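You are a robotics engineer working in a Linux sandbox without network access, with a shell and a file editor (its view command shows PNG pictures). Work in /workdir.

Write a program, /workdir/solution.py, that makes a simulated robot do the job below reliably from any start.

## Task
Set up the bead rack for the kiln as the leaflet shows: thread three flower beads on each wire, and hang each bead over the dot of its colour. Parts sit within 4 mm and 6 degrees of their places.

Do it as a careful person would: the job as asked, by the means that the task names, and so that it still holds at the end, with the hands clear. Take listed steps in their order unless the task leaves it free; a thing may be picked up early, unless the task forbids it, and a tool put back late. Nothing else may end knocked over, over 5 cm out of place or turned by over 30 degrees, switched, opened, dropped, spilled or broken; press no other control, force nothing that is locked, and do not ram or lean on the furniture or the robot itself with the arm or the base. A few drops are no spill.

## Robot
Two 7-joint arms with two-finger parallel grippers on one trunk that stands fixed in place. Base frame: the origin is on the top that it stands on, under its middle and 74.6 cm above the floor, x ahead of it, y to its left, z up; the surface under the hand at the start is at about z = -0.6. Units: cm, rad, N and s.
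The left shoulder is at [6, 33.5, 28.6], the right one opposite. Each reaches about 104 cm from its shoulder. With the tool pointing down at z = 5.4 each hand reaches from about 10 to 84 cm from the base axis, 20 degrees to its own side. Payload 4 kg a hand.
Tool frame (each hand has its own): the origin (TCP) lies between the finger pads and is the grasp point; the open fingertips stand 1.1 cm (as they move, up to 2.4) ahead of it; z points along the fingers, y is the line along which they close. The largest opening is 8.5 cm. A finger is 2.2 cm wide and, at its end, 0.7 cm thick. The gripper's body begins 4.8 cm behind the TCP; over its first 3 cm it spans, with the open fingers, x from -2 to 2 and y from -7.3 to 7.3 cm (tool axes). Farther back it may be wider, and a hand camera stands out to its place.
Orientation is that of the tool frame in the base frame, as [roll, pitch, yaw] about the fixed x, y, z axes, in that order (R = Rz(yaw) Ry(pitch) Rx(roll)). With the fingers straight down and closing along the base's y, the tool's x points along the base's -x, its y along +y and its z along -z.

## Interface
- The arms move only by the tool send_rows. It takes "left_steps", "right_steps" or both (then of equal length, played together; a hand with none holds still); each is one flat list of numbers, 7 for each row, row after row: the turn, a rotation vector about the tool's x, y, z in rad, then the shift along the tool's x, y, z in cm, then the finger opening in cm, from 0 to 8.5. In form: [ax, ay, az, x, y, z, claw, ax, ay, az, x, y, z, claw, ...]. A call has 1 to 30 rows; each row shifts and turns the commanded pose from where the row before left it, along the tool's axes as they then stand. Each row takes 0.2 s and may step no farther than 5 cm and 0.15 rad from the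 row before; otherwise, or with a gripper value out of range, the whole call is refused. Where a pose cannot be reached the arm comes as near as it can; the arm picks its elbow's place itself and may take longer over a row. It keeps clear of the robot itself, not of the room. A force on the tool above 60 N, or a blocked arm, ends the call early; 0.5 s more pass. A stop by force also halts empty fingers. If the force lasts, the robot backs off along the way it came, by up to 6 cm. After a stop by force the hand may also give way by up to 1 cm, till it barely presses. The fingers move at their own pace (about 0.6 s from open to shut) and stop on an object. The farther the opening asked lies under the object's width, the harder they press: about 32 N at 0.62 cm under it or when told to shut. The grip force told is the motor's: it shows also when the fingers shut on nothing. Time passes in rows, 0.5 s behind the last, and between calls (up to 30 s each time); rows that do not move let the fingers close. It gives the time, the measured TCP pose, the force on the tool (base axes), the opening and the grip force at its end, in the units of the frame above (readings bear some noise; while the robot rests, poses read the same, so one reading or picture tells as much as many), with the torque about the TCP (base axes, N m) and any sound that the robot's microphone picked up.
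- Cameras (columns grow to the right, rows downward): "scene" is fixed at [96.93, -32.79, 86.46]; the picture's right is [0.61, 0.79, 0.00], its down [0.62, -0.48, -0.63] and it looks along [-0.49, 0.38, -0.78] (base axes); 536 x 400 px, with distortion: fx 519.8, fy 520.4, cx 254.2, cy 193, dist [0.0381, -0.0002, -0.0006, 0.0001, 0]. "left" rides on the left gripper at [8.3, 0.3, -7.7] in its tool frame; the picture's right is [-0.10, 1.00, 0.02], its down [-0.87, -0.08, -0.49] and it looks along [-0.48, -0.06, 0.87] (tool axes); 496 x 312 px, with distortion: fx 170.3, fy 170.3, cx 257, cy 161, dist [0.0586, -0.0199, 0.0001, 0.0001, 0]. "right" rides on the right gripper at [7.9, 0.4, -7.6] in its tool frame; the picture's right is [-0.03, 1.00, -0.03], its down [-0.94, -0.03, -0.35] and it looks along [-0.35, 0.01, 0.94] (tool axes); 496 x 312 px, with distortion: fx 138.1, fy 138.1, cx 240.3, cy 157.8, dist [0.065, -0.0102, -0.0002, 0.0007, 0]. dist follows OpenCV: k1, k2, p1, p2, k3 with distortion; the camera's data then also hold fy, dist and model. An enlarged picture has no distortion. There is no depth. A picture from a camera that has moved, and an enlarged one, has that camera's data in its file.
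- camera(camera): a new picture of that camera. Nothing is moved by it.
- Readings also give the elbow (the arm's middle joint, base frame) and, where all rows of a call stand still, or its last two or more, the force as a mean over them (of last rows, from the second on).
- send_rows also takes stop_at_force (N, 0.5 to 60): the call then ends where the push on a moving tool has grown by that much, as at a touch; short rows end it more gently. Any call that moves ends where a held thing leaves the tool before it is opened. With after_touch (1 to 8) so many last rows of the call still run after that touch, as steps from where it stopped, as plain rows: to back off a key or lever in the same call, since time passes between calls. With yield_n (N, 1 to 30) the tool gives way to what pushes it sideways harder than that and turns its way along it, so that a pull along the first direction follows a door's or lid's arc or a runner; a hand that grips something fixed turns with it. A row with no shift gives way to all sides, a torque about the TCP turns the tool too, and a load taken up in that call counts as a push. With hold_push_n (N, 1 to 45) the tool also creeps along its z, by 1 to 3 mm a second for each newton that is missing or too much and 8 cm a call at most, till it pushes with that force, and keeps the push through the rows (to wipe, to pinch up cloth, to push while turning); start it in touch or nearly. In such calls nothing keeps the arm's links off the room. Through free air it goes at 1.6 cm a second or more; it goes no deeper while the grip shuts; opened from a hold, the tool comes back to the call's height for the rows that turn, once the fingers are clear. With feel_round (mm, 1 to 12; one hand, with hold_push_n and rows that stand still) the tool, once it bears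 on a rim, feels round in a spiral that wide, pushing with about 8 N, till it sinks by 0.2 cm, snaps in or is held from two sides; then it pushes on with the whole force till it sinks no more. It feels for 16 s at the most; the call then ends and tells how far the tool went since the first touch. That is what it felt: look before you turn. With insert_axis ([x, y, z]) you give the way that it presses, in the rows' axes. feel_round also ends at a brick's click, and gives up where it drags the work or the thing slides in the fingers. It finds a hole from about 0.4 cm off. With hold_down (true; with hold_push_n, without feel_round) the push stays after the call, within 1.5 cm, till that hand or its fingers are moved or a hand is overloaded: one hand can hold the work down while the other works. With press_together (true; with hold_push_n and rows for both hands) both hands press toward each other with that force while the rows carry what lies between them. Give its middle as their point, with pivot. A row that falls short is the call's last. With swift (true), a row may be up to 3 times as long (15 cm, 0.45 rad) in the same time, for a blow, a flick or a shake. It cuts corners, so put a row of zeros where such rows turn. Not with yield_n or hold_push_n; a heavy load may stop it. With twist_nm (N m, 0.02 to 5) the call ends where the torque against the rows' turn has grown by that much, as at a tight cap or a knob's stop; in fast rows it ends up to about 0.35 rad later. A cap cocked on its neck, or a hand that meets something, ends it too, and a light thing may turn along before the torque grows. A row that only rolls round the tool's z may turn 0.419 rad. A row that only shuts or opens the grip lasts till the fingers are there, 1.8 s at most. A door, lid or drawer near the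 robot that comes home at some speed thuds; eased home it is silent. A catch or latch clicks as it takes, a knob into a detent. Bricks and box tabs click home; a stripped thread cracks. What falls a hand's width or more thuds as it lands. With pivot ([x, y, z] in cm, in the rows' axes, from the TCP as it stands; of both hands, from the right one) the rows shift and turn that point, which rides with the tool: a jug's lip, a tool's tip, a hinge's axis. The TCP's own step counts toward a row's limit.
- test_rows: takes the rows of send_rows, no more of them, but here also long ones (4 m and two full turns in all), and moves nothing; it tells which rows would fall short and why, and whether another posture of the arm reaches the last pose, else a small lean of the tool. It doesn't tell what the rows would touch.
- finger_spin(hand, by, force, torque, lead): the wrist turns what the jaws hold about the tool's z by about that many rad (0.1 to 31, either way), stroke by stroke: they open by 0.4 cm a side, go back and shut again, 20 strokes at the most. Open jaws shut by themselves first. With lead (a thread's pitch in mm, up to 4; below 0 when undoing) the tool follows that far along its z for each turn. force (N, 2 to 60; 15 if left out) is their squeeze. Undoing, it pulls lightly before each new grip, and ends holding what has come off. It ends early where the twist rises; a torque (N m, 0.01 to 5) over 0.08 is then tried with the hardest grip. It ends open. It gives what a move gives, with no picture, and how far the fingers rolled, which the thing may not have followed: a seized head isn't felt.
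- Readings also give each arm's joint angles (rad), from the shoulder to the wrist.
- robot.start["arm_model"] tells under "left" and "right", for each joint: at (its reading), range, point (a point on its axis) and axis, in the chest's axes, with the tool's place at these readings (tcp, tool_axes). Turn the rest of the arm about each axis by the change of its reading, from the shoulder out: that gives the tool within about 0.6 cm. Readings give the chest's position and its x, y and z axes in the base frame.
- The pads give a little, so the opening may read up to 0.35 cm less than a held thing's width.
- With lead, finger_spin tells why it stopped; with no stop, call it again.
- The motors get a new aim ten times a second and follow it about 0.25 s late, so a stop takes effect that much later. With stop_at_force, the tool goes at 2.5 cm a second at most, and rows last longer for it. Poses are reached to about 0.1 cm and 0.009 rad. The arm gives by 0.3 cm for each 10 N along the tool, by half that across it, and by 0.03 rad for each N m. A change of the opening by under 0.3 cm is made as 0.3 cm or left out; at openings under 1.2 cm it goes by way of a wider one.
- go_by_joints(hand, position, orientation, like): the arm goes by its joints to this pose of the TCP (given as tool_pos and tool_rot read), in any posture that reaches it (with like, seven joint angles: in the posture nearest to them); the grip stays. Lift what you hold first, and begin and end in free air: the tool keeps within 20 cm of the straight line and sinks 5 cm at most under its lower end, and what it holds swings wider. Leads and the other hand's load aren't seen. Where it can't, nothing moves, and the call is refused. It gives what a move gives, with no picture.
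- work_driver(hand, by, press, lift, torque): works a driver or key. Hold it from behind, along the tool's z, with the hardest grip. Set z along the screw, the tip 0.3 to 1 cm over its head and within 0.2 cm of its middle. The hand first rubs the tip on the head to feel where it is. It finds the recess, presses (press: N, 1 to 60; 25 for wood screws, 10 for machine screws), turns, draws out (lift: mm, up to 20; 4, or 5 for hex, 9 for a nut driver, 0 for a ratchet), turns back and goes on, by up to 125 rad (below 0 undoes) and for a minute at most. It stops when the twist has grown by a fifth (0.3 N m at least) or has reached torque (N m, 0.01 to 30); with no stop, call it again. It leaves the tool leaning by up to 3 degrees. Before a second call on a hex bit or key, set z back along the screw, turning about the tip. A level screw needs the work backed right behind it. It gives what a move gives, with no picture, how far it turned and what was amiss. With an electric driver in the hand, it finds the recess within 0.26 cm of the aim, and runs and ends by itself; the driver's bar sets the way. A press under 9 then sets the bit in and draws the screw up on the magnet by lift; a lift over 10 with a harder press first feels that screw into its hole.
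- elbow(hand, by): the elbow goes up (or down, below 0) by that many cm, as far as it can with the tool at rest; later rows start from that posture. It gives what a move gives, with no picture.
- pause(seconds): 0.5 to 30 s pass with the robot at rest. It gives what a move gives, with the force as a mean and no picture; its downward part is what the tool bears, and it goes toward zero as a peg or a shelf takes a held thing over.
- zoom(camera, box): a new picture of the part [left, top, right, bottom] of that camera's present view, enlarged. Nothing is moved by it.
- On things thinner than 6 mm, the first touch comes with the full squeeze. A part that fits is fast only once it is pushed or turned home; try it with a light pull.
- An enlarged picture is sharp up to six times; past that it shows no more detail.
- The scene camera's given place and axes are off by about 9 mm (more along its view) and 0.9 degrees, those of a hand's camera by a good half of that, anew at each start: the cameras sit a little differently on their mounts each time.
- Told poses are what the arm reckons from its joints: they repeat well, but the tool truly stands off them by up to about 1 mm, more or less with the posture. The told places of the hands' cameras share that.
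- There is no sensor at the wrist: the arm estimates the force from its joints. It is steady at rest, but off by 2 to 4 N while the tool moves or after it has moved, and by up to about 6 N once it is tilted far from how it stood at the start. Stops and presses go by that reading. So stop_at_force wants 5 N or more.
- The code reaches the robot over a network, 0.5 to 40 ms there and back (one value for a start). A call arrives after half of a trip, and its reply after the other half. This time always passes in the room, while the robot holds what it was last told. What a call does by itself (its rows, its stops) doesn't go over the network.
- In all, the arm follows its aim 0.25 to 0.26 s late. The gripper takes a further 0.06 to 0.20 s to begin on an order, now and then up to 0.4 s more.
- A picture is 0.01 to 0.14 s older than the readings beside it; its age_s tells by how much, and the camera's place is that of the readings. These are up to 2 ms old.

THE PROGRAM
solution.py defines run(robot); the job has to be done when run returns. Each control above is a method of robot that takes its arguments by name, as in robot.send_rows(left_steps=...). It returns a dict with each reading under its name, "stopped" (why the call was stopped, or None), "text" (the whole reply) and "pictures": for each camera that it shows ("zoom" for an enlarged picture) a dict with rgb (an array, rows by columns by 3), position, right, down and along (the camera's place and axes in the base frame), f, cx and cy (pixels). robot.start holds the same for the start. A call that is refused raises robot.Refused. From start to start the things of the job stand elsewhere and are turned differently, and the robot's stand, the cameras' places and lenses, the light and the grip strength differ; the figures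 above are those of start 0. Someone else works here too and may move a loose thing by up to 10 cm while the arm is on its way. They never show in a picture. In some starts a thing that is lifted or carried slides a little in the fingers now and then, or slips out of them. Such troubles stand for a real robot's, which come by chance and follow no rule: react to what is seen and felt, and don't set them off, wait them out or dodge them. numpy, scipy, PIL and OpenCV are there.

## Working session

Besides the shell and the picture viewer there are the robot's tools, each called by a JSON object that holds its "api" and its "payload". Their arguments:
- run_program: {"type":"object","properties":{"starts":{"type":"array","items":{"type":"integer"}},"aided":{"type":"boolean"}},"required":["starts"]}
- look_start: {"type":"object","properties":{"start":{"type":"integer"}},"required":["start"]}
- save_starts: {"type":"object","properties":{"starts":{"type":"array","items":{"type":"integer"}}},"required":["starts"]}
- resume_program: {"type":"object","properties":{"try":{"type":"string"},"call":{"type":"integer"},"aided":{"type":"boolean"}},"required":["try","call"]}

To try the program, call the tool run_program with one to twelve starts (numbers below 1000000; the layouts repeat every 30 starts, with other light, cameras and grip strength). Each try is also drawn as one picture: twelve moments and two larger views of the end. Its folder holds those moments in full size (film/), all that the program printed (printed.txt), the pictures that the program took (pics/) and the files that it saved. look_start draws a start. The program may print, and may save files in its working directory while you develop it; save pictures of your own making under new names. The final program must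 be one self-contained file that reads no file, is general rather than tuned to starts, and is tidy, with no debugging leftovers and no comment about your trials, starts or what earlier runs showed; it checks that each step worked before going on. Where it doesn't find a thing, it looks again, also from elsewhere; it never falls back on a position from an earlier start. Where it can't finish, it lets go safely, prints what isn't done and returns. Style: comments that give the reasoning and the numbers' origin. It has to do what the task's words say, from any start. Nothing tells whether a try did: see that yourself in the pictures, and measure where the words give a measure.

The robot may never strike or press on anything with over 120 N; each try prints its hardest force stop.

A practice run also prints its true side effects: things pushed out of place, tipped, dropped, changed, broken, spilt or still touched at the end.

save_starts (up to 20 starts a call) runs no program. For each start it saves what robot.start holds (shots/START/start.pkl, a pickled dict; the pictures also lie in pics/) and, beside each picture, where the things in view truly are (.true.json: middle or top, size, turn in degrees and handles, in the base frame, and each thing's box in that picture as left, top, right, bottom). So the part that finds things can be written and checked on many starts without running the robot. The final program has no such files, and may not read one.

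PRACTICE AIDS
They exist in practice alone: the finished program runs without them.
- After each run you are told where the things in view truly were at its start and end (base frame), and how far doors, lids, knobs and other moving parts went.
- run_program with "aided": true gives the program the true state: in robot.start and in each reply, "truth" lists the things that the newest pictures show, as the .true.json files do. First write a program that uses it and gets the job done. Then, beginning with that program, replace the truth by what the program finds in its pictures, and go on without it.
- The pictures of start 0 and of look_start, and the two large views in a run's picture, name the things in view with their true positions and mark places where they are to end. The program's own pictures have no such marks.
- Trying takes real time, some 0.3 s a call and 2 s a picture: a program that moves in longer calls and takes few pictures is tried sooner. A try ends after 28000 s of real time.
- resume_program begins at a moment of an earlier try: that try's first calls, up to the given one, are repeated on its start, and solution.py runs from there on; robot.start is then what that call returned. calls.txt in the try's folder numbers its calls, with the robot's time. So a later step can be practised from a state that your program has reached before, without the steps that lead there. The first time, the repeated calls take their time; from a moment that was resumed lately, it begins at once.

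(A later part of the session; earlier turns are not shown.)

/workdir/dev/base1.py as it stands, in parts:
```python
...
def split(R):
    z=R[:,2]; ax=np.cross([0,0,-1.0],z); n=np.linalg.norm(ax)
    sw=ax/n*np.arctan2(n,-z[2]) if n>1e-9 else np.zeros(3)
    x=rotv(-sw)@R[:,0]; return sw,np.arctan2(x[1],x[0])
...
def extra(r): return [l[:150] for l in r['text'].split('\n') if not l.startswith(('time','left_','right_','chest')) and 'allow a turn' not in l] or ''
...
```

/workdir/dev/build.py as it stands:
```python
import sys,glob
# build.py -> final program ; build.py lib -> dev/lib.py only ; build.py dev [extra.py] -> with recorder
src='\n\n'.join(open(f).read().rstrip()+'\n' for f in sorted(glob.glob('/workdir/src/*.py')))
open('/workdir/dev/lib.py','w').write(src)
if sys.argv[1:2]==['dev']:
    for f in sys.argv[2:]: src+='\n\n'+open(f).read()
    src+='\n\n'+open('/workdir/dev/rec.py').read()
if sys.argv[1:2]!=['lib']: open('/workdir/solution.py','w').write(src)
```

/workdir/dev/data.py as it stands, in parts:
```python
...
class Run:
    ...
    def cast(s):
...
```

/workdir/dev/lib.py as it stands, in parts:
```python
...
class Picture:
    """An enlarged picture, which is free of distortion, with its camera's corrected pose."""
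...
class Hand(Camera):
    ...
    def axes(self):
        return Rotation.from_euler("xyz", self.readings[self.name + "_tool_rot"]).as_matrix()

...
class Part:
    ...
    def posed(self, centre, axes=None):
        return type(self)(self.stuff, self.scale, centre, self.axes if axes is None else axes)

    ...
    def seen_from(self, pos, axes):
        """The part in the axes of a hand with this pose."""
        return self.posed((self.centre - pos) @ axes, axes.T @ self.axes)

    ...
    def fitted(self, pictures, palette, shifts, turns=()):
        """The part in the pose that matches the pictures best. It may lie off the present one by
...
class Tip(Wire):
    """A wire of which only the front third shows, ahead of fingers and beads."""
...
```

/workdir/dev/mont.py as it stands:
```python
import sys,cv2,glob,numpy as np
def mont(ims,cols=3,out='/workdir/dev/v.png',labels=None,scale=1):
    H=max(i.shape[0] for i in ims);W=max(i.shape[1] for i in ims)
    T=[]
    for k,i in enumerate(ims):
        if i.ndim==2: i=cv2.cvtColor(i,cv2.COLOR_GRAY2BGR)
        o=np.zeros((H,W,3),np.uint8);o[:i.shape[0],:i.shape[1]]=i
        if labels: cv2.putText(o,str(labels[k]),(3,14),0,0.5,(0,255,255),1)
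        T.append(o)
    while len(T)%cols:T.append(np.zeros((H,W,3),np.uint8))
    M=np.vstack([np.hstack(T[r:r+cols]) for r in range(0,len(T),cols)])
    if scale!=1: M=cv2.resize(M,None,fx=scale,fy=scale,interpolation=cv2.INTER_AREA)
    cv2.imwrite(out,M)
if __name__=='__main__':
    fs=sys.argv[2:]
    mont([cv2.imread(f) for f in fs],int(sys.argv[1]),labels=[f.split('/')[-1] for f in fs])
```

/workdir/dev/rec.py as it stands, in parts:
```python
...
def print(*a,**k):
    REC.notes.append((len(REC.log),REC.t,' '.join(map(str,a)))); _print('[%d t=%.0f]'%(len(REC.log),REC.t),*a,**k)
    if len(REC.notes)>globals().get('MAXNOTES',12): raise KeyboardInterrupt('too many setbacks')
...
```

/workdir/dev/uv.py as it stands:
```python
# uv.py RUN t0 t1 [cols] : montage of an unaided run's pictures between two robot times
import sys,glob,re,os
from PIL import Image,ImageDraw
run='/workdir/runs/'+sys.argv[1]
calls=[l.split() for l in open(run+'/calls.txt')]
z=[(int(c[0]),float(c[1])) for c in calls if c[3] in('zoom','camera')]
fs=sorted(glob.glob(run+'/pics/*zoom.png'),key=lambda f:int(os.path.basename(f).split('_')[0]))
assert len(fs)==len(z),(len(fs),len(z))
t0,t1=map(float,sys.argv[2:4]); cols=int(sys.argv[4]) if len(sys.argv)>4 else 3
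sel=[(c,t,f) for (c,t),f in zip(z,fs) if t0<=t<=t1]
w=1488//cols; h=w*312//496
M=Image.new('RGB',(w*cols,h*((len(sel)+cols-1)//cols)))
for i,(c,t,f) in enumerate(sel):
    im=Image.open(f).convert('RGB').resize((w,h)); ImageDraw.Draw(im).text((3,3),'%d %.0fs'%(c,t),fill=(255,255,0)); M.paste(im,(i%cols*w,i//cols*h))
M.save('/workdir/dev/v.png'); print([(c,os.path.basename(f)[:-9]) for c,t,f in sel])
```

View /workdir/dev/v.png

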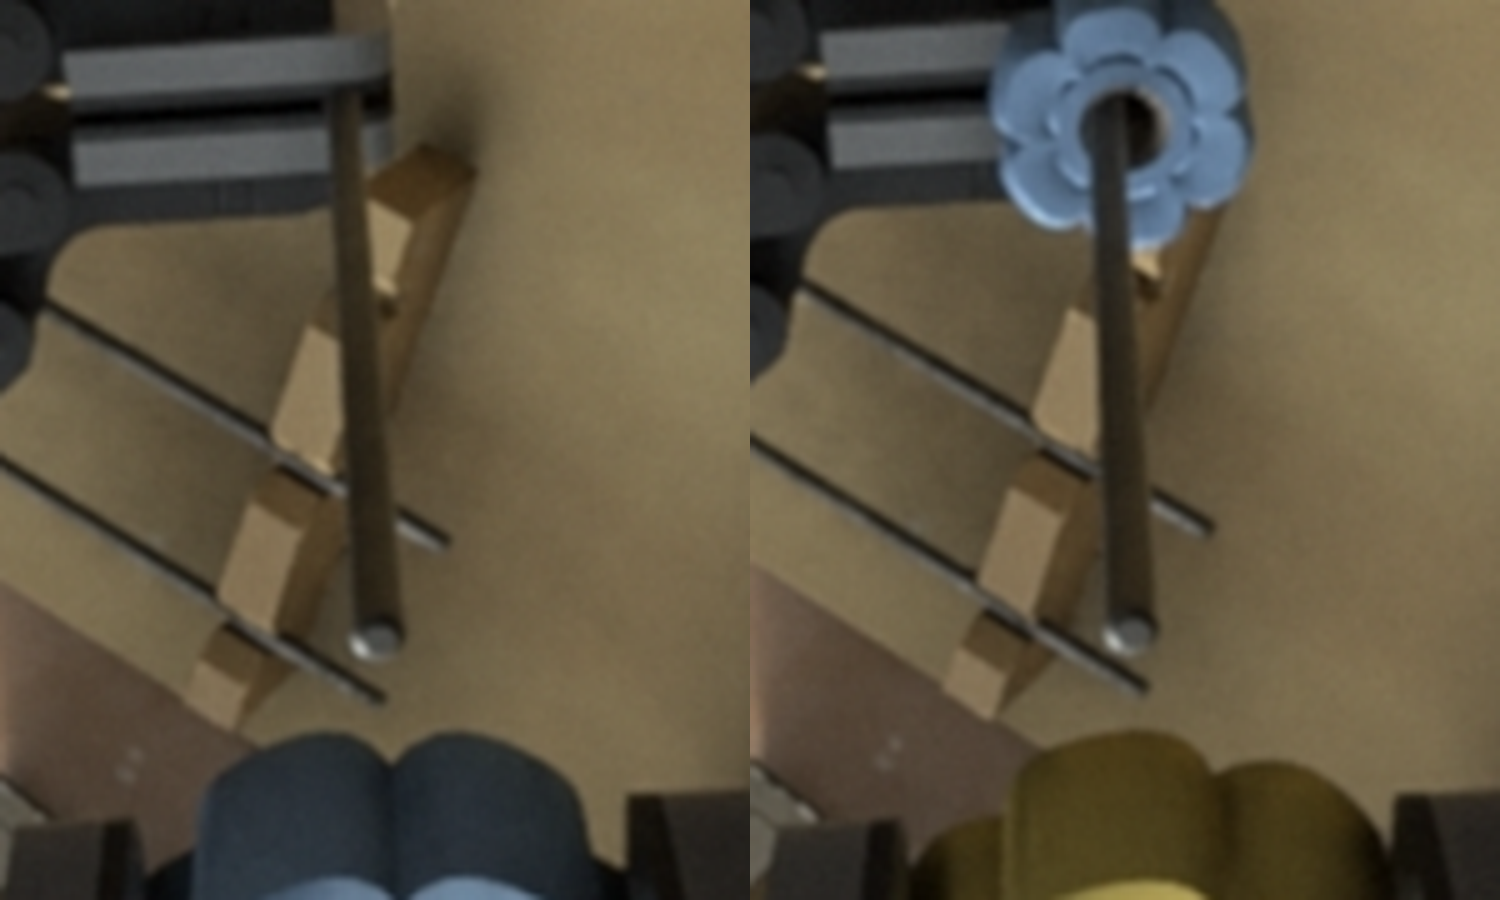

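```bash
cd /workdir && cat dev/tbfit.py | head -40; grep -n "fits" dev/rec.py dev/show.py | cut -c1-260; ls -d runs/0[23]* | tr '\n' ' '; nproc; grep -n "def likeness" -A16 src/*.py | cut -c1-140
```

```text
import os; os.environ['OMP_NUM_THREADS']='1'; os.environ['OPENBLAS_NUM_THREADS']='1'
from data import *
import lib
from multiprocessing import Pool
np.set_printoptions(precision=2,suppress=True,linewidth=200)
M=np.float32([[0.3, 1, 0.5], [0.55, -1, 0.5], [0.15, 0, -1]])
def variant(gain,lo=5.1,w=.3,off=0.,add=0.,close=0):
    def lk(s,tones,c):
        mix=np.divide(s.TELLING[c],(s.hues[c]-s.grey)@s.TELLING[c]); d=tones[...,1:]@np.float32(mix); g=np.clip((tones[...,0]-lo)/w,0,1)
        d=d+gain*g*np.maximum(d+np.float32(s.grey@mix)-off,0); k=np.clip((d-.2)/.35,0,1)
        if close: k=cv2.morphologyEx(k,cv2.MORPH_CLOSE,disc(close))
        return 1.5*(tones[...,0]-2)*(k+add)
    return lk
V={'none':variant(0),'g2':variant(2),'g3o':variant(3,off=.05),'g5o':variant(5,off=.08),'g3o+':variant(3,off=.05,add=.5),'0+':variant(0,add=1.),'g3o++':variant(3,off=.05,add=1.)}
def one(a):
    name,ex=a; r=Run(name); C=r.cast(); out=[]
    for f in [f for f in r.extra['fits'] if f['b'][0]=='ThreadedBead' and f['b'][5]>.35][:(99 if name[9:] in('98','97') else 24)]:
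        e=r.log[f['pics'][0]-1]; p=r.pic(e); p.tones=np.log(blur(np.minimum(np.float32(p.rgb)*ex,255)*(.9 if ex>1 else 1),.7)+6)@M-np.float32([0,*C['left']])
        T=np.array([t['centre'] for t in e['truth'] if 'flower' in t['name']]); c=T[np.linalg.norm(T-f['b'][3],axis=1).argmin()]; g=ThreadedBead(*f['a'][1:5]); row=[]
        for k,v in V.items():
            Palette.likeness=v; n=g.fitted([p],r.pal,f['shifts']); row.append((n.match,abs((n.centre-c)@g.axis)))
        out.append((name[9:],ex,g.stuff,row))
    return out
if __name__=='__main__':
  A=[('021_start98',1),('021_start97',1),('020_start68',1),('020_start60',1)]+[(n,x) for n in('021_start88','021_start85','021_start79','019_start22','020_start70','021_start94') for x in(1,1.4)]
  with Pool(2) as P: O=sum(P.map(one,A,1),[])
  for nm,S in(('98',[o for o in O if o[0]=='98']),('other',[o for o in O if o[0]!='98' and o[1]==1]),('x1.4',[o for o in O if o[1]>1])):
    print(nm)
    for j,k in enumerate(V): print('  %-6s'%k,'  '.join('%s m%.2f e%.2f/%.2f/%.2f'%(c[0],(X:=np.array([o[3][j] for o in S if o[2]==c]))[:,0].min(),X[:,1].mean(),np.percentile(X[:,1],90),X[:,1].max()) for c in COLOURS))
dev/rec.py:4:        s._r=robot; s.start=robot.start; s.Refused=robot.Refused; s.log=[]; s.tag=''; s.t=0; s.fits=[]; s.notes=[]
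dev/rec.py:29:    f=_fit(s,pics,pal,shifts,turns); REC.fits.append(dict(i=len(REC.log),t=REC.t,pics=[p.i for p in pics],a=_pk(s),b=_pk(f),shifts=shifts,turns=turns,stack=_stack())); return f
dev/rec.py:49:        J=JOB; ex=dict(offset=globals().get('OFFSET',0),corr={c.name:c.correction for c in(J.left,J.right,J.scene)},cast={c.name:c.cast for c in(J.left,J.right,J.scene)},fits=rec.fits,notes=rec.notes,parts=[_pk(p) for p in J.parts],pal=J.palette 
dev/show.py:22:            for f in r.extra['fits']:
runs/020_start60 runs/020_start61 runs/020_start65 runs/020_start66 runs/020_start67 runs/020_start68 runs/020_start70 runs/020_start71 runs/020_start72 runs/020_start73 runs/020_start74 runs/020_start77 runs/021_start79 runs/021_start81 runs/021_start84 runs/021_start85 runs/021_start86 runs/021_start88 runs/021_start89 runs/021_start90 runs/021_start94 runs/021_start97 runs/021_start98 runs/021_start99 runs/022_start100 runs/022_start101 runs/022_start102 runs/022_start103 runs/022_start104 runs/022_start79 runs/022_start91 runs/022_start92 runs/022_start93 runs/022_start95 runs/022_start96 runs/022_start98 runs/023_start105 runs/023_start106 runs/023_start107 runs/023_start108 runs/023_start110 runs/023_start112 runs/023_start113 runs/023_start117 runs/024_start105 runs/024_start106 runs/024_start107 runs/024_start108 runs/024_start113 runs/024_start117 runs/024_start92 runs/024_start96 runs/025_start200 runs/025_start201 runs/025_start202 runs/025_start203 runs/025_start204 runs/025_start205 runs/025_start206 runs/025_start207 runs/025_start208 runs/025_start209 runs/025_start210 runs/025_start211 runs/026_start208 runs/027_start208 runs/028_start208 runs/029_start208 runs/030_start208 runs/031_start208 runs/032_start122 runs/032_start127 runs/032_start136 runs/032_start208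 runs/033_start122 runs/033_start127 runs/033_start135 runs/033_start136 runs/034_start123 runs/034_start135 runs/034_start153 runs/034_start165 runs/035_start212 runs/035_start213 runs/035_start214 runs/035_start215 runs/035_start216 runs/035_start217 runs/035_start218 runs/035_start219 runs/035_start220 runs/035_start221 runs/035_start222 runs/035_start223 runs/036_start217 runs/037_start217 runs/038_start217 2
src/20_foot.py:58:    def likeness(self, tones, stuff):
src/20_foot.py-59-        """An image in which things of this stuff are brighter than all that is round them."""
src/20_foot.py-60-        if stuff == "wood":     # a plate's top has less shade than the board below
src/20_foot.py-61-            return 6 * tones[..., 0]
src/20_foot.py-62-        if stuff == "steel":    # dark and without colour; yellowness is the grainier measure
src/20_foot.py-63-            return -1.5 * tones[..., 0] - 6 * np.hypot(tones[..., 1], 0.4 * tones[..., 2])
src/20_foot.py-64-        # A bench can have a bead's very hue, but it is darker. Black has a lightness of 2.
src/20_foot.py-65-        return 1.5 * (tones[..., 0] - 2) * self.coloured(tones, stuff)
src/20_foot.py-66-
src/20_foot.py-67-
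src/20_foot.py-68-def round_spots(picture, middle, half, step):
src/20_foot.py-69-    """The dot-sized round spots on the level plane through the middle, each as a row of
src/20_foot.py-70-    four pairs: x and y, its pixel, its hue counted from that of the wood round it, and that."""
src/20_foot.py-71-    grid = sheet(middle, level(0), level(np.pi / 2), half, half, step)
src/20_foot.py-72-    hue = blur(picture.sample(picture.tones, grid)[..., 1:].copy(), 0.04 / step + 0.5)
src/20_foot.py-73-    # A median over 4 cm is the wood's hue, as a dot covers a tenth of that square.
src/20_foot.py-74-    width = int(2 / step) * 2 + 1
```

```bash
cd /workdir; python3 dev/build.py lib; cat > dev/tipstat.py <<'EOF'
from data import *
np.set_printoptions(precision=2,suppress=True,linewidth=200)
D=[]
for n in sorted(glob.glob('/workdir/runs/0[23]*/log.pkl')):
    n=n.split('/')[-2]
    if n[:3] in('026','027','028','029','030','031'): continue
    r=Run(n)
    for f in r.extra.get('fits',[]):
        if f['b'][0]=='Tip':
            e=r.log[f['pics'][0]-1]; a,b=Tip(*f['a'][1:5]),Tip(*f['b'][1:5])
            W=np.array([t['centre'] for t in e.get('truth') or [] if 'wire' in t['name']]).reshape(-1,3)
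            if not len(W): continue
            c=W[np.linalg.norm(W-a.centre,axis=1).argmin()]
            if np.linalg.norm(c-a.centre)>4: continue
            D.append((n,e['i'],(a.centre-c)@a.axis,(b.centre-c)@a.axis,f['b'][5]))
X=np.array([d[2:] for d in D]); print(len(X),'guess err pct',np.percentile(X[:,0],[0,1,10,50,90,99,100]),'fit err',np.percentile(X[:,1],[0,1,10,50,90,99,100]))
for d in D:
    if abs(d[3])>.65 or abs(d[2])>.65: print(d[0],d[1],np.array(d[2:]))
EOF
cd dev && time python3 tipstat.py
```

```text
441 guess err pct [-0.34 -0.28 -0.09  0.    0.1   0.23  0.33] fit err [-0.66 -0.6  -0.42 -0.29  0.14  0.28  0.37]
020_start66 221 [-0.13 -0.66  0.99]
real	0m8.751s
user	0m8.263s
sys	0m0.268s
```

```bash
cd /workdir && cat dev/opt.py; sed -n 1,28p dev/rec.py | cut -c1-200; cp dev/opt.py /tmp/opt_old.py; printf 'MAXNOTES=14\nLIMIT=400\n' > dev/opt_short.py; python3 dev/build.py dev dev/opt_short.py
```

```text
MAXNOTES=4; LIMIT=1300
import pickle, time, traceback, sys as _sys
class Rec:
    def __init__(s,robot):
        s._r=robot; s.start=robot.start; s.Refused=robot.Refused; s.log=[]; s.tag=''; s.t=0; s.fits=[]; s.notes=[]
    def __getattr__(s,name):
        f=getattr(s._r,name)
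        def call(**kw):
            if s.t>LIMIT: raise KeyboardInterrupt('dev time limit')
            t0=time.time(); r=f(**kw); e={k:v for k,v in r.items() if k not in('pictures',)}
            if name=='zoom':
                e['pic']={k:v for k,v in r['pictures']['zoom'].items() if k!='rgb'}
                e['corr']=_sys._getframe(1).f_locals['self'].correction.copy() if 'self' in _sys._getframe(1).f_locals else None
            e['real']=time.time()-t0; e['call']=name; e['kw']=kw; e['tag']=s.tag; e['stack']=_stack(); s.t=r.get('time',s.t); e['t']=s.t
            J=globals().get('JOB')
            if J and J.palette and name!='test_rows': e['state']=dict(parts=[_pk(p) for p in J.parts],rack=(J.rack.origin,J.rack.angle,J.rack.scale),trouble=J.trouble,hands=[([_pk(p) for p in h.load],
            s.log.append(e)
            return r
        return call
def _stack():
    st=[x.name for x in traceback.extract_stack()[:-2]]
    return st[len(st)-st[::-1].index('run'):]
LIMIT=globals().get('LIMIT',2500)
_pi=Picture.__init__
def _init(s,*a): _pi(s,*a); s.i=len(REC.log)
Picture.__init__=_init
_fit=Part.fitted
def _pk(p): return (type(p).__name__,p.stuff,p.scale,p.centre.copy(),p.axes.copy(),p.match)
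def _fitted(s,pics,pal,shifts,turns=()):
```

{"api": "run_program", "payload": {"starts": [217,187], "aided": true}}

```text
start 217: the program ran to its end; ended at 400 s after 359 calls; force stops 0; side effects: br bead31 is still touched; picture: runs/039_start217/film.png
truly, at the start (base frame, cm): notched end plate middle [25.0, -9.9, 3.6], turned 86.0 degrees; notched end plate middle [22.3, -15.8, 3.6], turned -93.0 degrees; bead wire middle [54.6, 23.3, 2.1], turned -136.0 degrees; flower bead middle [10.5, -15.5, 1.0], turned -2.0 degrees; flower bead middle [72.8, 5.3, 0.6], turned 17.0 degrees; flower bead middle [50.8, -16.1, 0.5], turned 74.0 degrees; bead wire middle [57.3, 20.5, 2.1], turned -136.0 degrees; flower bead middle [52.3, 30.6, -0.2], turned 58.0 degrees; flower bead middle [9.1, -19.7, 1.0], turned -19.0 degrees; flower bead middle [51.3, -9.5, 1.0], turned -12.0 degrees; bead wire middle [60.1, 17.7, 2.1], turned -136.0 degrees; flower bead middle [36.2, 10.8, 1.0], turned 130.0 degrees; flower bead middle [19.9, -29.2, 1.0], turned -175.0 degrees; flower bead middle [25.9, -31.8, 1.0], turned -118.0 degrees; bead rack leaflet middle [24.1, 25.3, 12.4], turned 37.0 degrees; bead rack foot middle [41.0, -0.6, 1.6], turned 44.0 degrees
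truly, at the end (base frame, cm): notched end plate middle [46.7, 4.8, 5.1], turned 44.0 degrees; notched end plate middle [35.4, -6.0, 5.1], turned -136.0 degrees; bead wire middle [54.6, 23.3, 2.1], turned -136.0 degrees; flower bead middle [10.5, -15.5, 1.0], turned -2.0 degrees; flower bead middle [37.7, 2.9, 7.1], turned -46.0 degrees; flower bead middle [50.8, -16.1, 0.5], turned 74.0 degrees; bead wire middle [57.3, 20.5, 2.1], turned -136.0 degrees; flower bead middle [52.3, 30.6, -0.2], turned 58.0 degrees; flower bead middle [9.1, -19.7, 1.0], turned -19.0 degrees; flower bead middle [34.4, -0.2, 7.1], turned -46.0 degrees; bead wire middle [37.7, 2.9, 7.3], turned 44.0 degrees; flower bead middle [40.2, 5.2, 7.4], turned -46.0 degrees; flower bead middle [19.9, -29.2, 1.0], turned -175.0 degrees; flower bead middle [25.9, -31.8, 1.0], turned -118.0 degrees; bead rack foot middle [41.1, -0.6, 1.6], turned 44.0 degrees; bead rack board middle [42.7, -2.3, 1.0], turned 44.0 degrees
dev time limit
real 535 s cpu 31 s

start 187: the program ran to its end; ended at 401 s after 371 calls; force stops 0; side effects: br bead11 is still touched; picture: runs/039_start187/film.png
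truly, at the start (base frame, cm): notched end plate middle [25.0, -9.9, 3.6], turned 86.0 degrees; notched end plate middle [22.3, -15.8, 3.6], turned -93.0 degrees; bead wire middle [54.6, 23.3, 2.1], turned -136.0 degrees; flower bead middle [10.5, -15.5, 1.0], turned -2.0 degrees; flower bead middle [72.8, 5.4, 0.6], turned 17.0 degrees; flower bead middle [50.9, -16.1, 0.5], turned 72.0 degrees; bead wire middle [57.3, 20.5, 2.1], turned -136.0 degrees; flower bead middle [52.3, 30.6, -0.2], turned 58.0 degrees; flower bead middle [9.1, -19.7, 1.0], turned -19.0 degrees; flower bead middle [51.3, -9.5, 1.0], turned -12.0 degrees; bead wire middle [60.1, 17.7, 2.1], turned -136.0 degrees; flower bead middle [36.2, 10.8, 1.0], turned 130.0 degrees; flower bead middle [19.9, -29.2, 1.0], turned -175.0 degrees; flower bead middle [25.9, -31.8, 1.0], turned -118.0 degrees; bead rack leaflet middle [24.3, 25.2, 12.4], turned 36.0 degrees; bead rack foot middle [41.0, -0.6, 1.6], turned 44.0 degrees
truly, at the end (base frame, cm): notched end plate middle [46.7, 4.8, 5.1], turned 44.0 degrees; notched end plate middle [35.5, -6.0, 5.1], turned -136.0 degrees; bead wire middle [54.7, 23.3, 2.1], turned -136.0 degrees; flower bead middle [10.5, -15.5, 1.0], turned -2.0 degrees; flower bead middle [37.7, 2.9, 7.1], turned 134.0 degrees; flower bead middle [50.9, -16.1, 0.5], turned 73.0 degrees; bead wire middle [57.4, 20.5, 2.1], turned -136.0 degrees; flower bead middle [52.3, 30.6, -0.2], turned 58.0 degrees; flower bead middle [9.2, -19.7, 1.0], turned -19.0 degrees; flower bead middle [34.5, -0.2, 7.1], turned 134.0 degrees; bead wire middle [37.6, 2.8, 7.3], turned 44.0 degrees; flower bead middle [41.0, 6.1, 7.1], turned -46.0 degrees; flower bead middle [19.9,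 -29.2, 1.0], turned -175.0 degrees; flower bead middle [25.9, -31.8, 1.0], turned -118.0 degrees; bead rack foot middle [41.1, -0.6, 1.6], turned 44.0 degrees; bead rack board middle [42.7, -2.3, 1.0], turned 44.0 degrees
[226 t=243] Setback: a bead is not where it was.
dev time limit
real 512 s cpu 28 s
```

```bash
cd /workdir && python3 dev/build.py && python3 dev/show.py 217 50 100 | cut -c1-200 | head -90; cat > dev/tip217.py <<'EOF'
from data import *
np.set_printoptions(precision=2,suppress=True,linewidth=200)
def cases():
    r=Run('039_start217'); C=r.cast(); F=[f for f in r.extra['fits'] if f['b'][0]=='Tip']; out=[]
    for k in (330,345):
        d=json.load(open('/workdir/runs/035_start217/pics/%d_zoom.json'%k)); d['rgb']=cv2.imread('/workdir/runs/035_start217/pics/%d_zoom.png'%k)[:,:,::-1].copy()
        p=Picture(d,r.extra['corr']['right'],C['right']); f=F[0]; g=Tip(*f['a'][1:5]); e=r.log[f['pics'][0]-1]
        R=Rotation.from_euler('xyz',[3.133,-1.046,-1.995]).as_matrix(); R0=Rotation.from_euler('xyz',e['left_tool_rot']).as_matrix()
        own=g.seen_from(np.array(e['left_tool_pos']),R0); g=g.posed(np.array([59.94,7.6,11.28])+R@own.centre,R@own.axes)
        out.append((p,g,r.pal,R[:,1]))
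    return out
if __name__=='__main__':
  for p,g,pal,y in cases():
    rng=np.random.default_rng(0); o=[]
    for t in range(12):
        h=g.posed(g.centre+rng.normal(size=3)*.04); n=h.fitted([p],pal,h.axes.T[::2]*[[3],[1]],[.2*y]); o.append('%.2f(%.2f)'%((n.centre-g.centre)@g.axis,n.match))
    print(*o)
EOF
cd dev; python3 tip217.py
```

```text
039_start217 rack (array([41.04, -0.53,  0.35]), np.float64(0.767), np.float64(0.976))
50 65.5 r survey>calibrate>sight_dots>look
52 66.9 r survey>calibrate>go>follow n4 [37.42 -0.72  9.36] o8.52 F[-0.  0. -2.]
53 66.9 r survey>calibrate>sight_dots>look
54 68.1 r survey>calibrate>feel_foot>follow n3 [41.07 -0.46  6.41] o0.00 F[ 1.  1. -2.]
55 72.3 r survey>calibrate>feel_foot>feel n30 [41.08 -0.43  4.29] o0.00 F[ 1. -0. -2.] STOP stopped in row 18 (right hand)
56 73.4 r survey>calibrate>feel_foot>move_by>follow n3 [41.03 -0.51 14.35] o8.48 F[-1.  0. -3.]
57 73.4 r seat_plate>take_plate>search>sweeps>look
58 73.4 r seat_plate>take_plate>search>sweeps>look
59 73.4 r seat_plate>take_plate>search>sweeps>look
60 73.4 r seat_plate>take_plate>search>sweeps>look
      fit Plate wood [51.88  8.39  3.57] -> [51.41  8.68  3.57] ax [-0.7   0.72  0.  ] m0.52 [57, 58, 59, 60]
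      fit Plate wood [54.57  5.43  3.57] -> [54.43  5.57  3.57] ax [-0.69  0.72  0.  ] m0.56 [57, 58, 59, 60]
      fit Plate wood [46.56 22.19  3.57] -> [48.01 23.2   3.57] ax [0.8 0.6 0. ] m0.39 [57, 58, 59, 60]
      fit Plate wood [15.93  5.33  3.57] -> [15.54  5.17  3.57] ax [1.   0.05 0.  ] m0.35 [57, 58, 59, 60]
      fit Plate wood [ 22.   -15.9    3.57] -> [ 22.11 -15.82   3.57] ax [-1.    0.06  0.  ] m0.56 [57, 58, 59, 60]
      fit Plate wood [25.12 -9.95  3.57] -> [24.77 -9.9   3.57] ax [-1.    0.08  0.  ] m0.54 [57, 58, 59, 60]
      fit Plate wood [56.48  3.45  3.57] -> [56.29  3.6   3.57] ax [ 0.68 -0.73  0.  ] m0.55 [57, 58, 59, 60]
      fit Plate wood [44.23 20.47  3.57] -> [44.67 20.66  3.57] ax [0.8  0.61 0.  ] m0.33 [57, 58, 59, 60]
      fit Plate wood [47.9  27.47  3.57] -> [47.35 27.91  3.57] ax [ 0.87 -0.48  0.  ] m0.39 [57, 58, 59, 60]
      fit FallenPlate wood [68.48 26.66  1.71] -> [68.47 26.68  1.71] ax [-0.7   0.72  0.  ] m0.45 [57, 58, 59, 60]
      fit FallenPlate wood [71.87 23.33  1.71] -> [71.89 23.33  1.71] ax [-0.7   0.71  0.  ] m0.46 [57, 58, 59, 60]
      fit FallenPlate wood [57.04 24.66  1.71] -> [57.17 24.76  1.71] ax [0.71 0.7  0.  ] m0.35 [57, 58, 59, 60]
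      fit FallenPlate wood [66.75 28.81  1.71] -> [66.71 28.88  1.71] ax [ 0.7  -0.71  0.  ] m0.35 [57, 58, 59, 60]
      fit FallenPlate wood [42.6  27.92  1.71] -> [42.65 27.92  1.71] ax [0.8  0.59 0.  ] m0.31 [57, 58, 59, 60]
      fit FallenPlate wood [53.71 21.27  1.71] -> [54.55 22.27  1.71] ax [-0.72 -0.69  0.  ] m0.32 [57, 58, 59, 60]
      fit FallenPlate wood [75.34 19.73  1.71] -> [74.57 20.51  1.71] ax [-0.71  0.71  0.  ] m0.32 [57, 58, 59, 60]
      fit FallenPlate wood [50.2  17.88  1.71] -> [50.05 17.91  1.71] ax [-0.72 -0.7   0.  ] m0.32 [57, 58, 59, 60]
      fit FallenPlate wood [30.23 18.6   1.71] -> [30.13 18.56  1.71] ax [0.8 0.6 0. ] m0.23 [57, 58, 59, 60]
      fit FallenPlate wood [40.96 29.99  1.71] -> [40.57 30.3   1.71] ax [-0.75 -0.66  0.  ] m0.21 [57, 58, 59, 60]
62 84.3 r seat_plate>take_plate>search>sweeps>look>go>park>follow n12 [ 44.21 -39.86  31.99] o8.48 F[-0.  0. -2.]
64 88.6 l seat_plate>take_plate>search>sweeps>look>go>follow n18 [20.77 -4.73 13.9 ] o8.52 F[-1. -1.  0.]
65 88.6 l seat_plate>take_plate>search>sweeps>look>look
      fit Plate wood [24.76 -9.94  3.57] -> [25.   -9.9   3.57] ax [-1.    0.08  0.  ] m0.96 [65]
      fit Plate wood [ 29.35 -10.38   3.57] -> [ 29.62 -10.27   3.57] ax [-1.    0.08  0.  ] m0.78 [65]
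      fit Plate wood [ 22.09 -15.64   3.57] -> [ 22.32 -15.72   3.57] ax [ 1.   -0.06  0.  ] m0.78 [65]
      fit Plate wood [23.35 -4.7   3.57] -> [23.63 -4.39  3.57] ax [-0.72 -0.69  0.  ] m0.52 [65]
      fit Plate wood [19.48 -8.61  3.57] -> [19.03 -8.93  3.57] ax [0.72 0.69 0.  ] m0.56 [65]
      fit Plate wood [ 26.96 -15.64   3.57] -> [ 27.19 -15.82   3.57] ax [ 1. -0.  0.] m0.66 [65]
      fit Plate wood [ 16.88 -10.95   3.57] -> [ 16.65 -11.25   3.57] ax [0.72 0.7  0.  ] m0.64 [65]
      fit Plate wood [ 14.27 -13.46   3.57] -> [ 14.14 -13.7    3.57] ax [0.72 0.69 0.  ] m0.62 [65]
      fit Plate wood [25.24 -3.06  3.57] -> [25.02 -3.12  3.57] ax [0.73 0.68 0.  ] m0.42 [65]
      fit Plate wood [32.1  -4.95  3.57] -> [32.01 -5.01  3.57] ax [ 0.68 -0.73  0.  ] m0.48 [65]
      fit FallenPlate wood [30.38 -7.3   1.71] -> [30.56 -7.53  1.71] ax [-1.    0.03  0.  ] m0.48 [65]
      fit FallenPlate wood [32.59 -2.39  1.71] -> [32.58 -2.43  1.71] ax [ 0.69 -0.72  0.  ] m0.41 [65]
      fit FallenPlate wood [34.85  0.31  1.71] -> [34.83  0.33  1.71] ax [-0.73 -0.69  0.  ] m0.43 [65]
      fit FallenPlate wood [27.02 -7.42  1.71] -> [27.09 -7.5   1.71] ax [-1.    0.06  0.  ] m0.59 [65]
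      fit FallenPlate wood [21.89 -7.5   1.71] -> [22.08 -7.39  1.71] ax [0.72 0.7  0.  ] m0.38 [65]
      fit FallenPlate wood [25.31 -4.21  1.71] -> [23.94 -5.57  1.71] ax [-0.73 -0.68  0.  ] m0.36 [65]
      fit FallenPlate wood [34.76 -4.82  1.71] -> [34.78 -4.8   1.71] ax [-0.7   0.72  0.  ] m0.51 [65]
      fit FallenPlate wood [20.   -9.33  1.71] -> [20.08 -9.22  1.71] ax [-0.72 -0.7   0.  ] m0.36 [65]
      fit FallenPlate wood [28.63 -1.17  1.71] -> [28.59 -1.    1.71] ax [-0.7  -0.72  0.  ] m0.35 [65]
67 95.7 l seat_plate>take_plate>search>inspect>look>go>follow n3 [24.18 -4.17 13.8 ] o8.52 F[-0. -1.  0.]
68 95.7 l seat_plate>take_plate>search>inspect>look>look
70 97.1 l seat_plate>take_plate>search>inspect>look>go>follow n4 [28.87 -0.05 13.97] o8.52 F[-1. -1. -1.]
71 97.1 l seat_plate>take_plate>search>inspect>look>look
      fit Plate wood [25.   -9.9   3.57] -> [24.99 -9.88  3.48] ax [-1.    0.08  0.01] m0.91 [68, 71]
73 98.8 l seat_plate>take_plate>search>inspect>look>go>follow n5 [20.72 -7.28 13.81] o8.52 F[ 2.  1. -1.]
74 98.8 l seat_plate>take_plate>search>inspect>look>look
76 100.2 l seat_plate>take_plate>search>inspect>look>go>follow n4 [ 22.17 -12.77  13.88] o8.52 F[-1.  0.  2.]
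77 100.2 l seat_plate>take_plate>search>inspect>look>look
      fit Plate wood [ 22.32 -15.72   3.57] -> [ 22.3  -15.7    3.49] ax [ 1.   -0.05  0.01] m0.95 [74, 77]
79 103.9 l seat_plate>take_plate>take_by_faces>take>approach>go>follow n11 [25.02 -9.92 10.16] o2.92 F[-0.  1.  0.]
80 103.9 l seat_plate>take_plate>take_by_faces>take>look
      fit Plate wood [24.99 -9.88  3.48] -> [24.96 -9.8   3.48] ax [-1.    0.08  0.01] m0.93 [80]
81 104.7 l seat_plate>take_plate>take_by_faces>take>settle>follow n1 [24.96 -9.73  9.18] o2.92 F[-1. -0.  0.]
82 106.5 l seat_plate>take_plate>take_by_faces>take>feel n6 [24.99 -9.84  6.61] o2.92 F[-2. -0.  1.]
83 107.4 l seat_plate>take_plate>take_by_faces>take>grip n1 [24.99 -9.84  6.6 ] o1.36 F[-2.  0.  1.]
85 110.2 l seat_plate>lower_plate>go>follow n11 [46.7   4.89 11.3 ] o1.36 F[-1.  1. -2.]
86 110.2 l seat_plate>lower_plate>check_foot>look
87 110.2 l seat_plate>lower_plate>look
      fit Plate wood [46.73  4.89  8.18] -> [46.71  4.9   8.21] ax [ 0.7  -0.72  0.01] m0.84 [87]
      fit Plate wood [46.73  4.89  8.18] -> [46.74  4.88  8.25] ax [ 0.7  -0.72  0.01] m0.84 [87]
      fit Plate wood [46.73  4.89  8.18] -> [46.59  5.03  8.21] ax [ 0.69 -0.72 -0.06] m0.86 [87]
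88 111.1 l seat_plate>lower_plate>settle>follow n1 [46.57  4.96  9.71] o1.36 F[-1.  0. -1.]
89 111.8 l seat_plate>lower_plate>settle>follow n1 [46.67  4.87  9.73] o1.36 F[-1.  0. -3.]
90 115.0 l seat_plate>lower_plate>feel n14 [46.64  4.87  8.2 ] o1.36 F[ 0. -1. -1.] STOP stopped in row 13 (left hand):
91 116.1 l seat_plate>release>grip n1 [46.67  4.84  8.21] o2.52 F[ 0. -0.  0.]
92 116.9 l seat_plate>release>move_by>follow n1 [46.72  4.88 11.66] o2.52 F[ 0. -0. -2.]
94 118.3 l seat_plate>inspect>look>go>follow n4 [43.3   9.09 20.36] o2.52 F[ 0. -0. -1.]
95 118.3 l seat_plate>inspect>look>look
97 119.7 l seat_plate>inspect>look>go>follow n4 [48.81 14.37 20.27] o2.52 F[-1. -1.  1.]
98 119.7 l seat_plate>inspect>look>look
      fit Plate wood [46.6   4.9   5.11] -> [46.65  4.88  5.04] ax [ 0.69 -0.72 -0.01] m0.99 [95, 98]
100 122.9 l seat_plate>take_plate>take_by_faces>take>approach>go>follow n12 [ 22.28 -15.82  10.25] o2.92 F[-1. -1.  0.]Traceback (most recent call last):
  File "/workdir/dev/tip217.py", line 13, in <module>
    for p,g,pal,y in cases():
                     ~~~~~^^
  File "/workdir/dev/tip217.py", line 8, in cases
    R=Rotation.from_euler('xyz',[3.133,-1.046,-1.995]).as_matrix(); R0=Rotation.from_euler('xyz',e['left_tool_rot']).as_matrix()
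                                                                                                 ~^^^^^^^^^^^^^^^^^
KeyError: 'left_tool_rot'
```

```bash
cd /workdir/dev && sed -i "s/e=r.log\[f\['pics'\]\[0\]-1\]$/e=[x for x in r.log[:f['pics'][0]] if 'left_tool_rot' in x][-1]/" tip217.py && python3 tip217.py; python3 uv.py 035_start217 74 135 5
```

```text
-0.15(0.91) -0.14(0.91) -0.11(0.91) -0.23(0.91) -0.31(0.91) -0.19(0.91) -0.17(0.91) -0.06(0.92) -0.11(0.91) -0.21(0.91) -0.22(0.91) -0.14(0.91)
-2.31(0.96) -2.31(0.96) -2.26(0.96) -2.40(0.96) -2.47(0.96) -2.35(0.96) -2.33(0.96) -2.20(0.96) -2.27(0.96) -2.38(0.96) -2.39(0.96) -2.29(0.96)
[(65, '079'), (68, '083'), (71, '086'), (74, '089'), (77, '093'), (82, '099'), (83, '100'), (84, '101'), (85, '102'), (86, '103'), (87, '104'), (92, '111'), (95, '115')]
```

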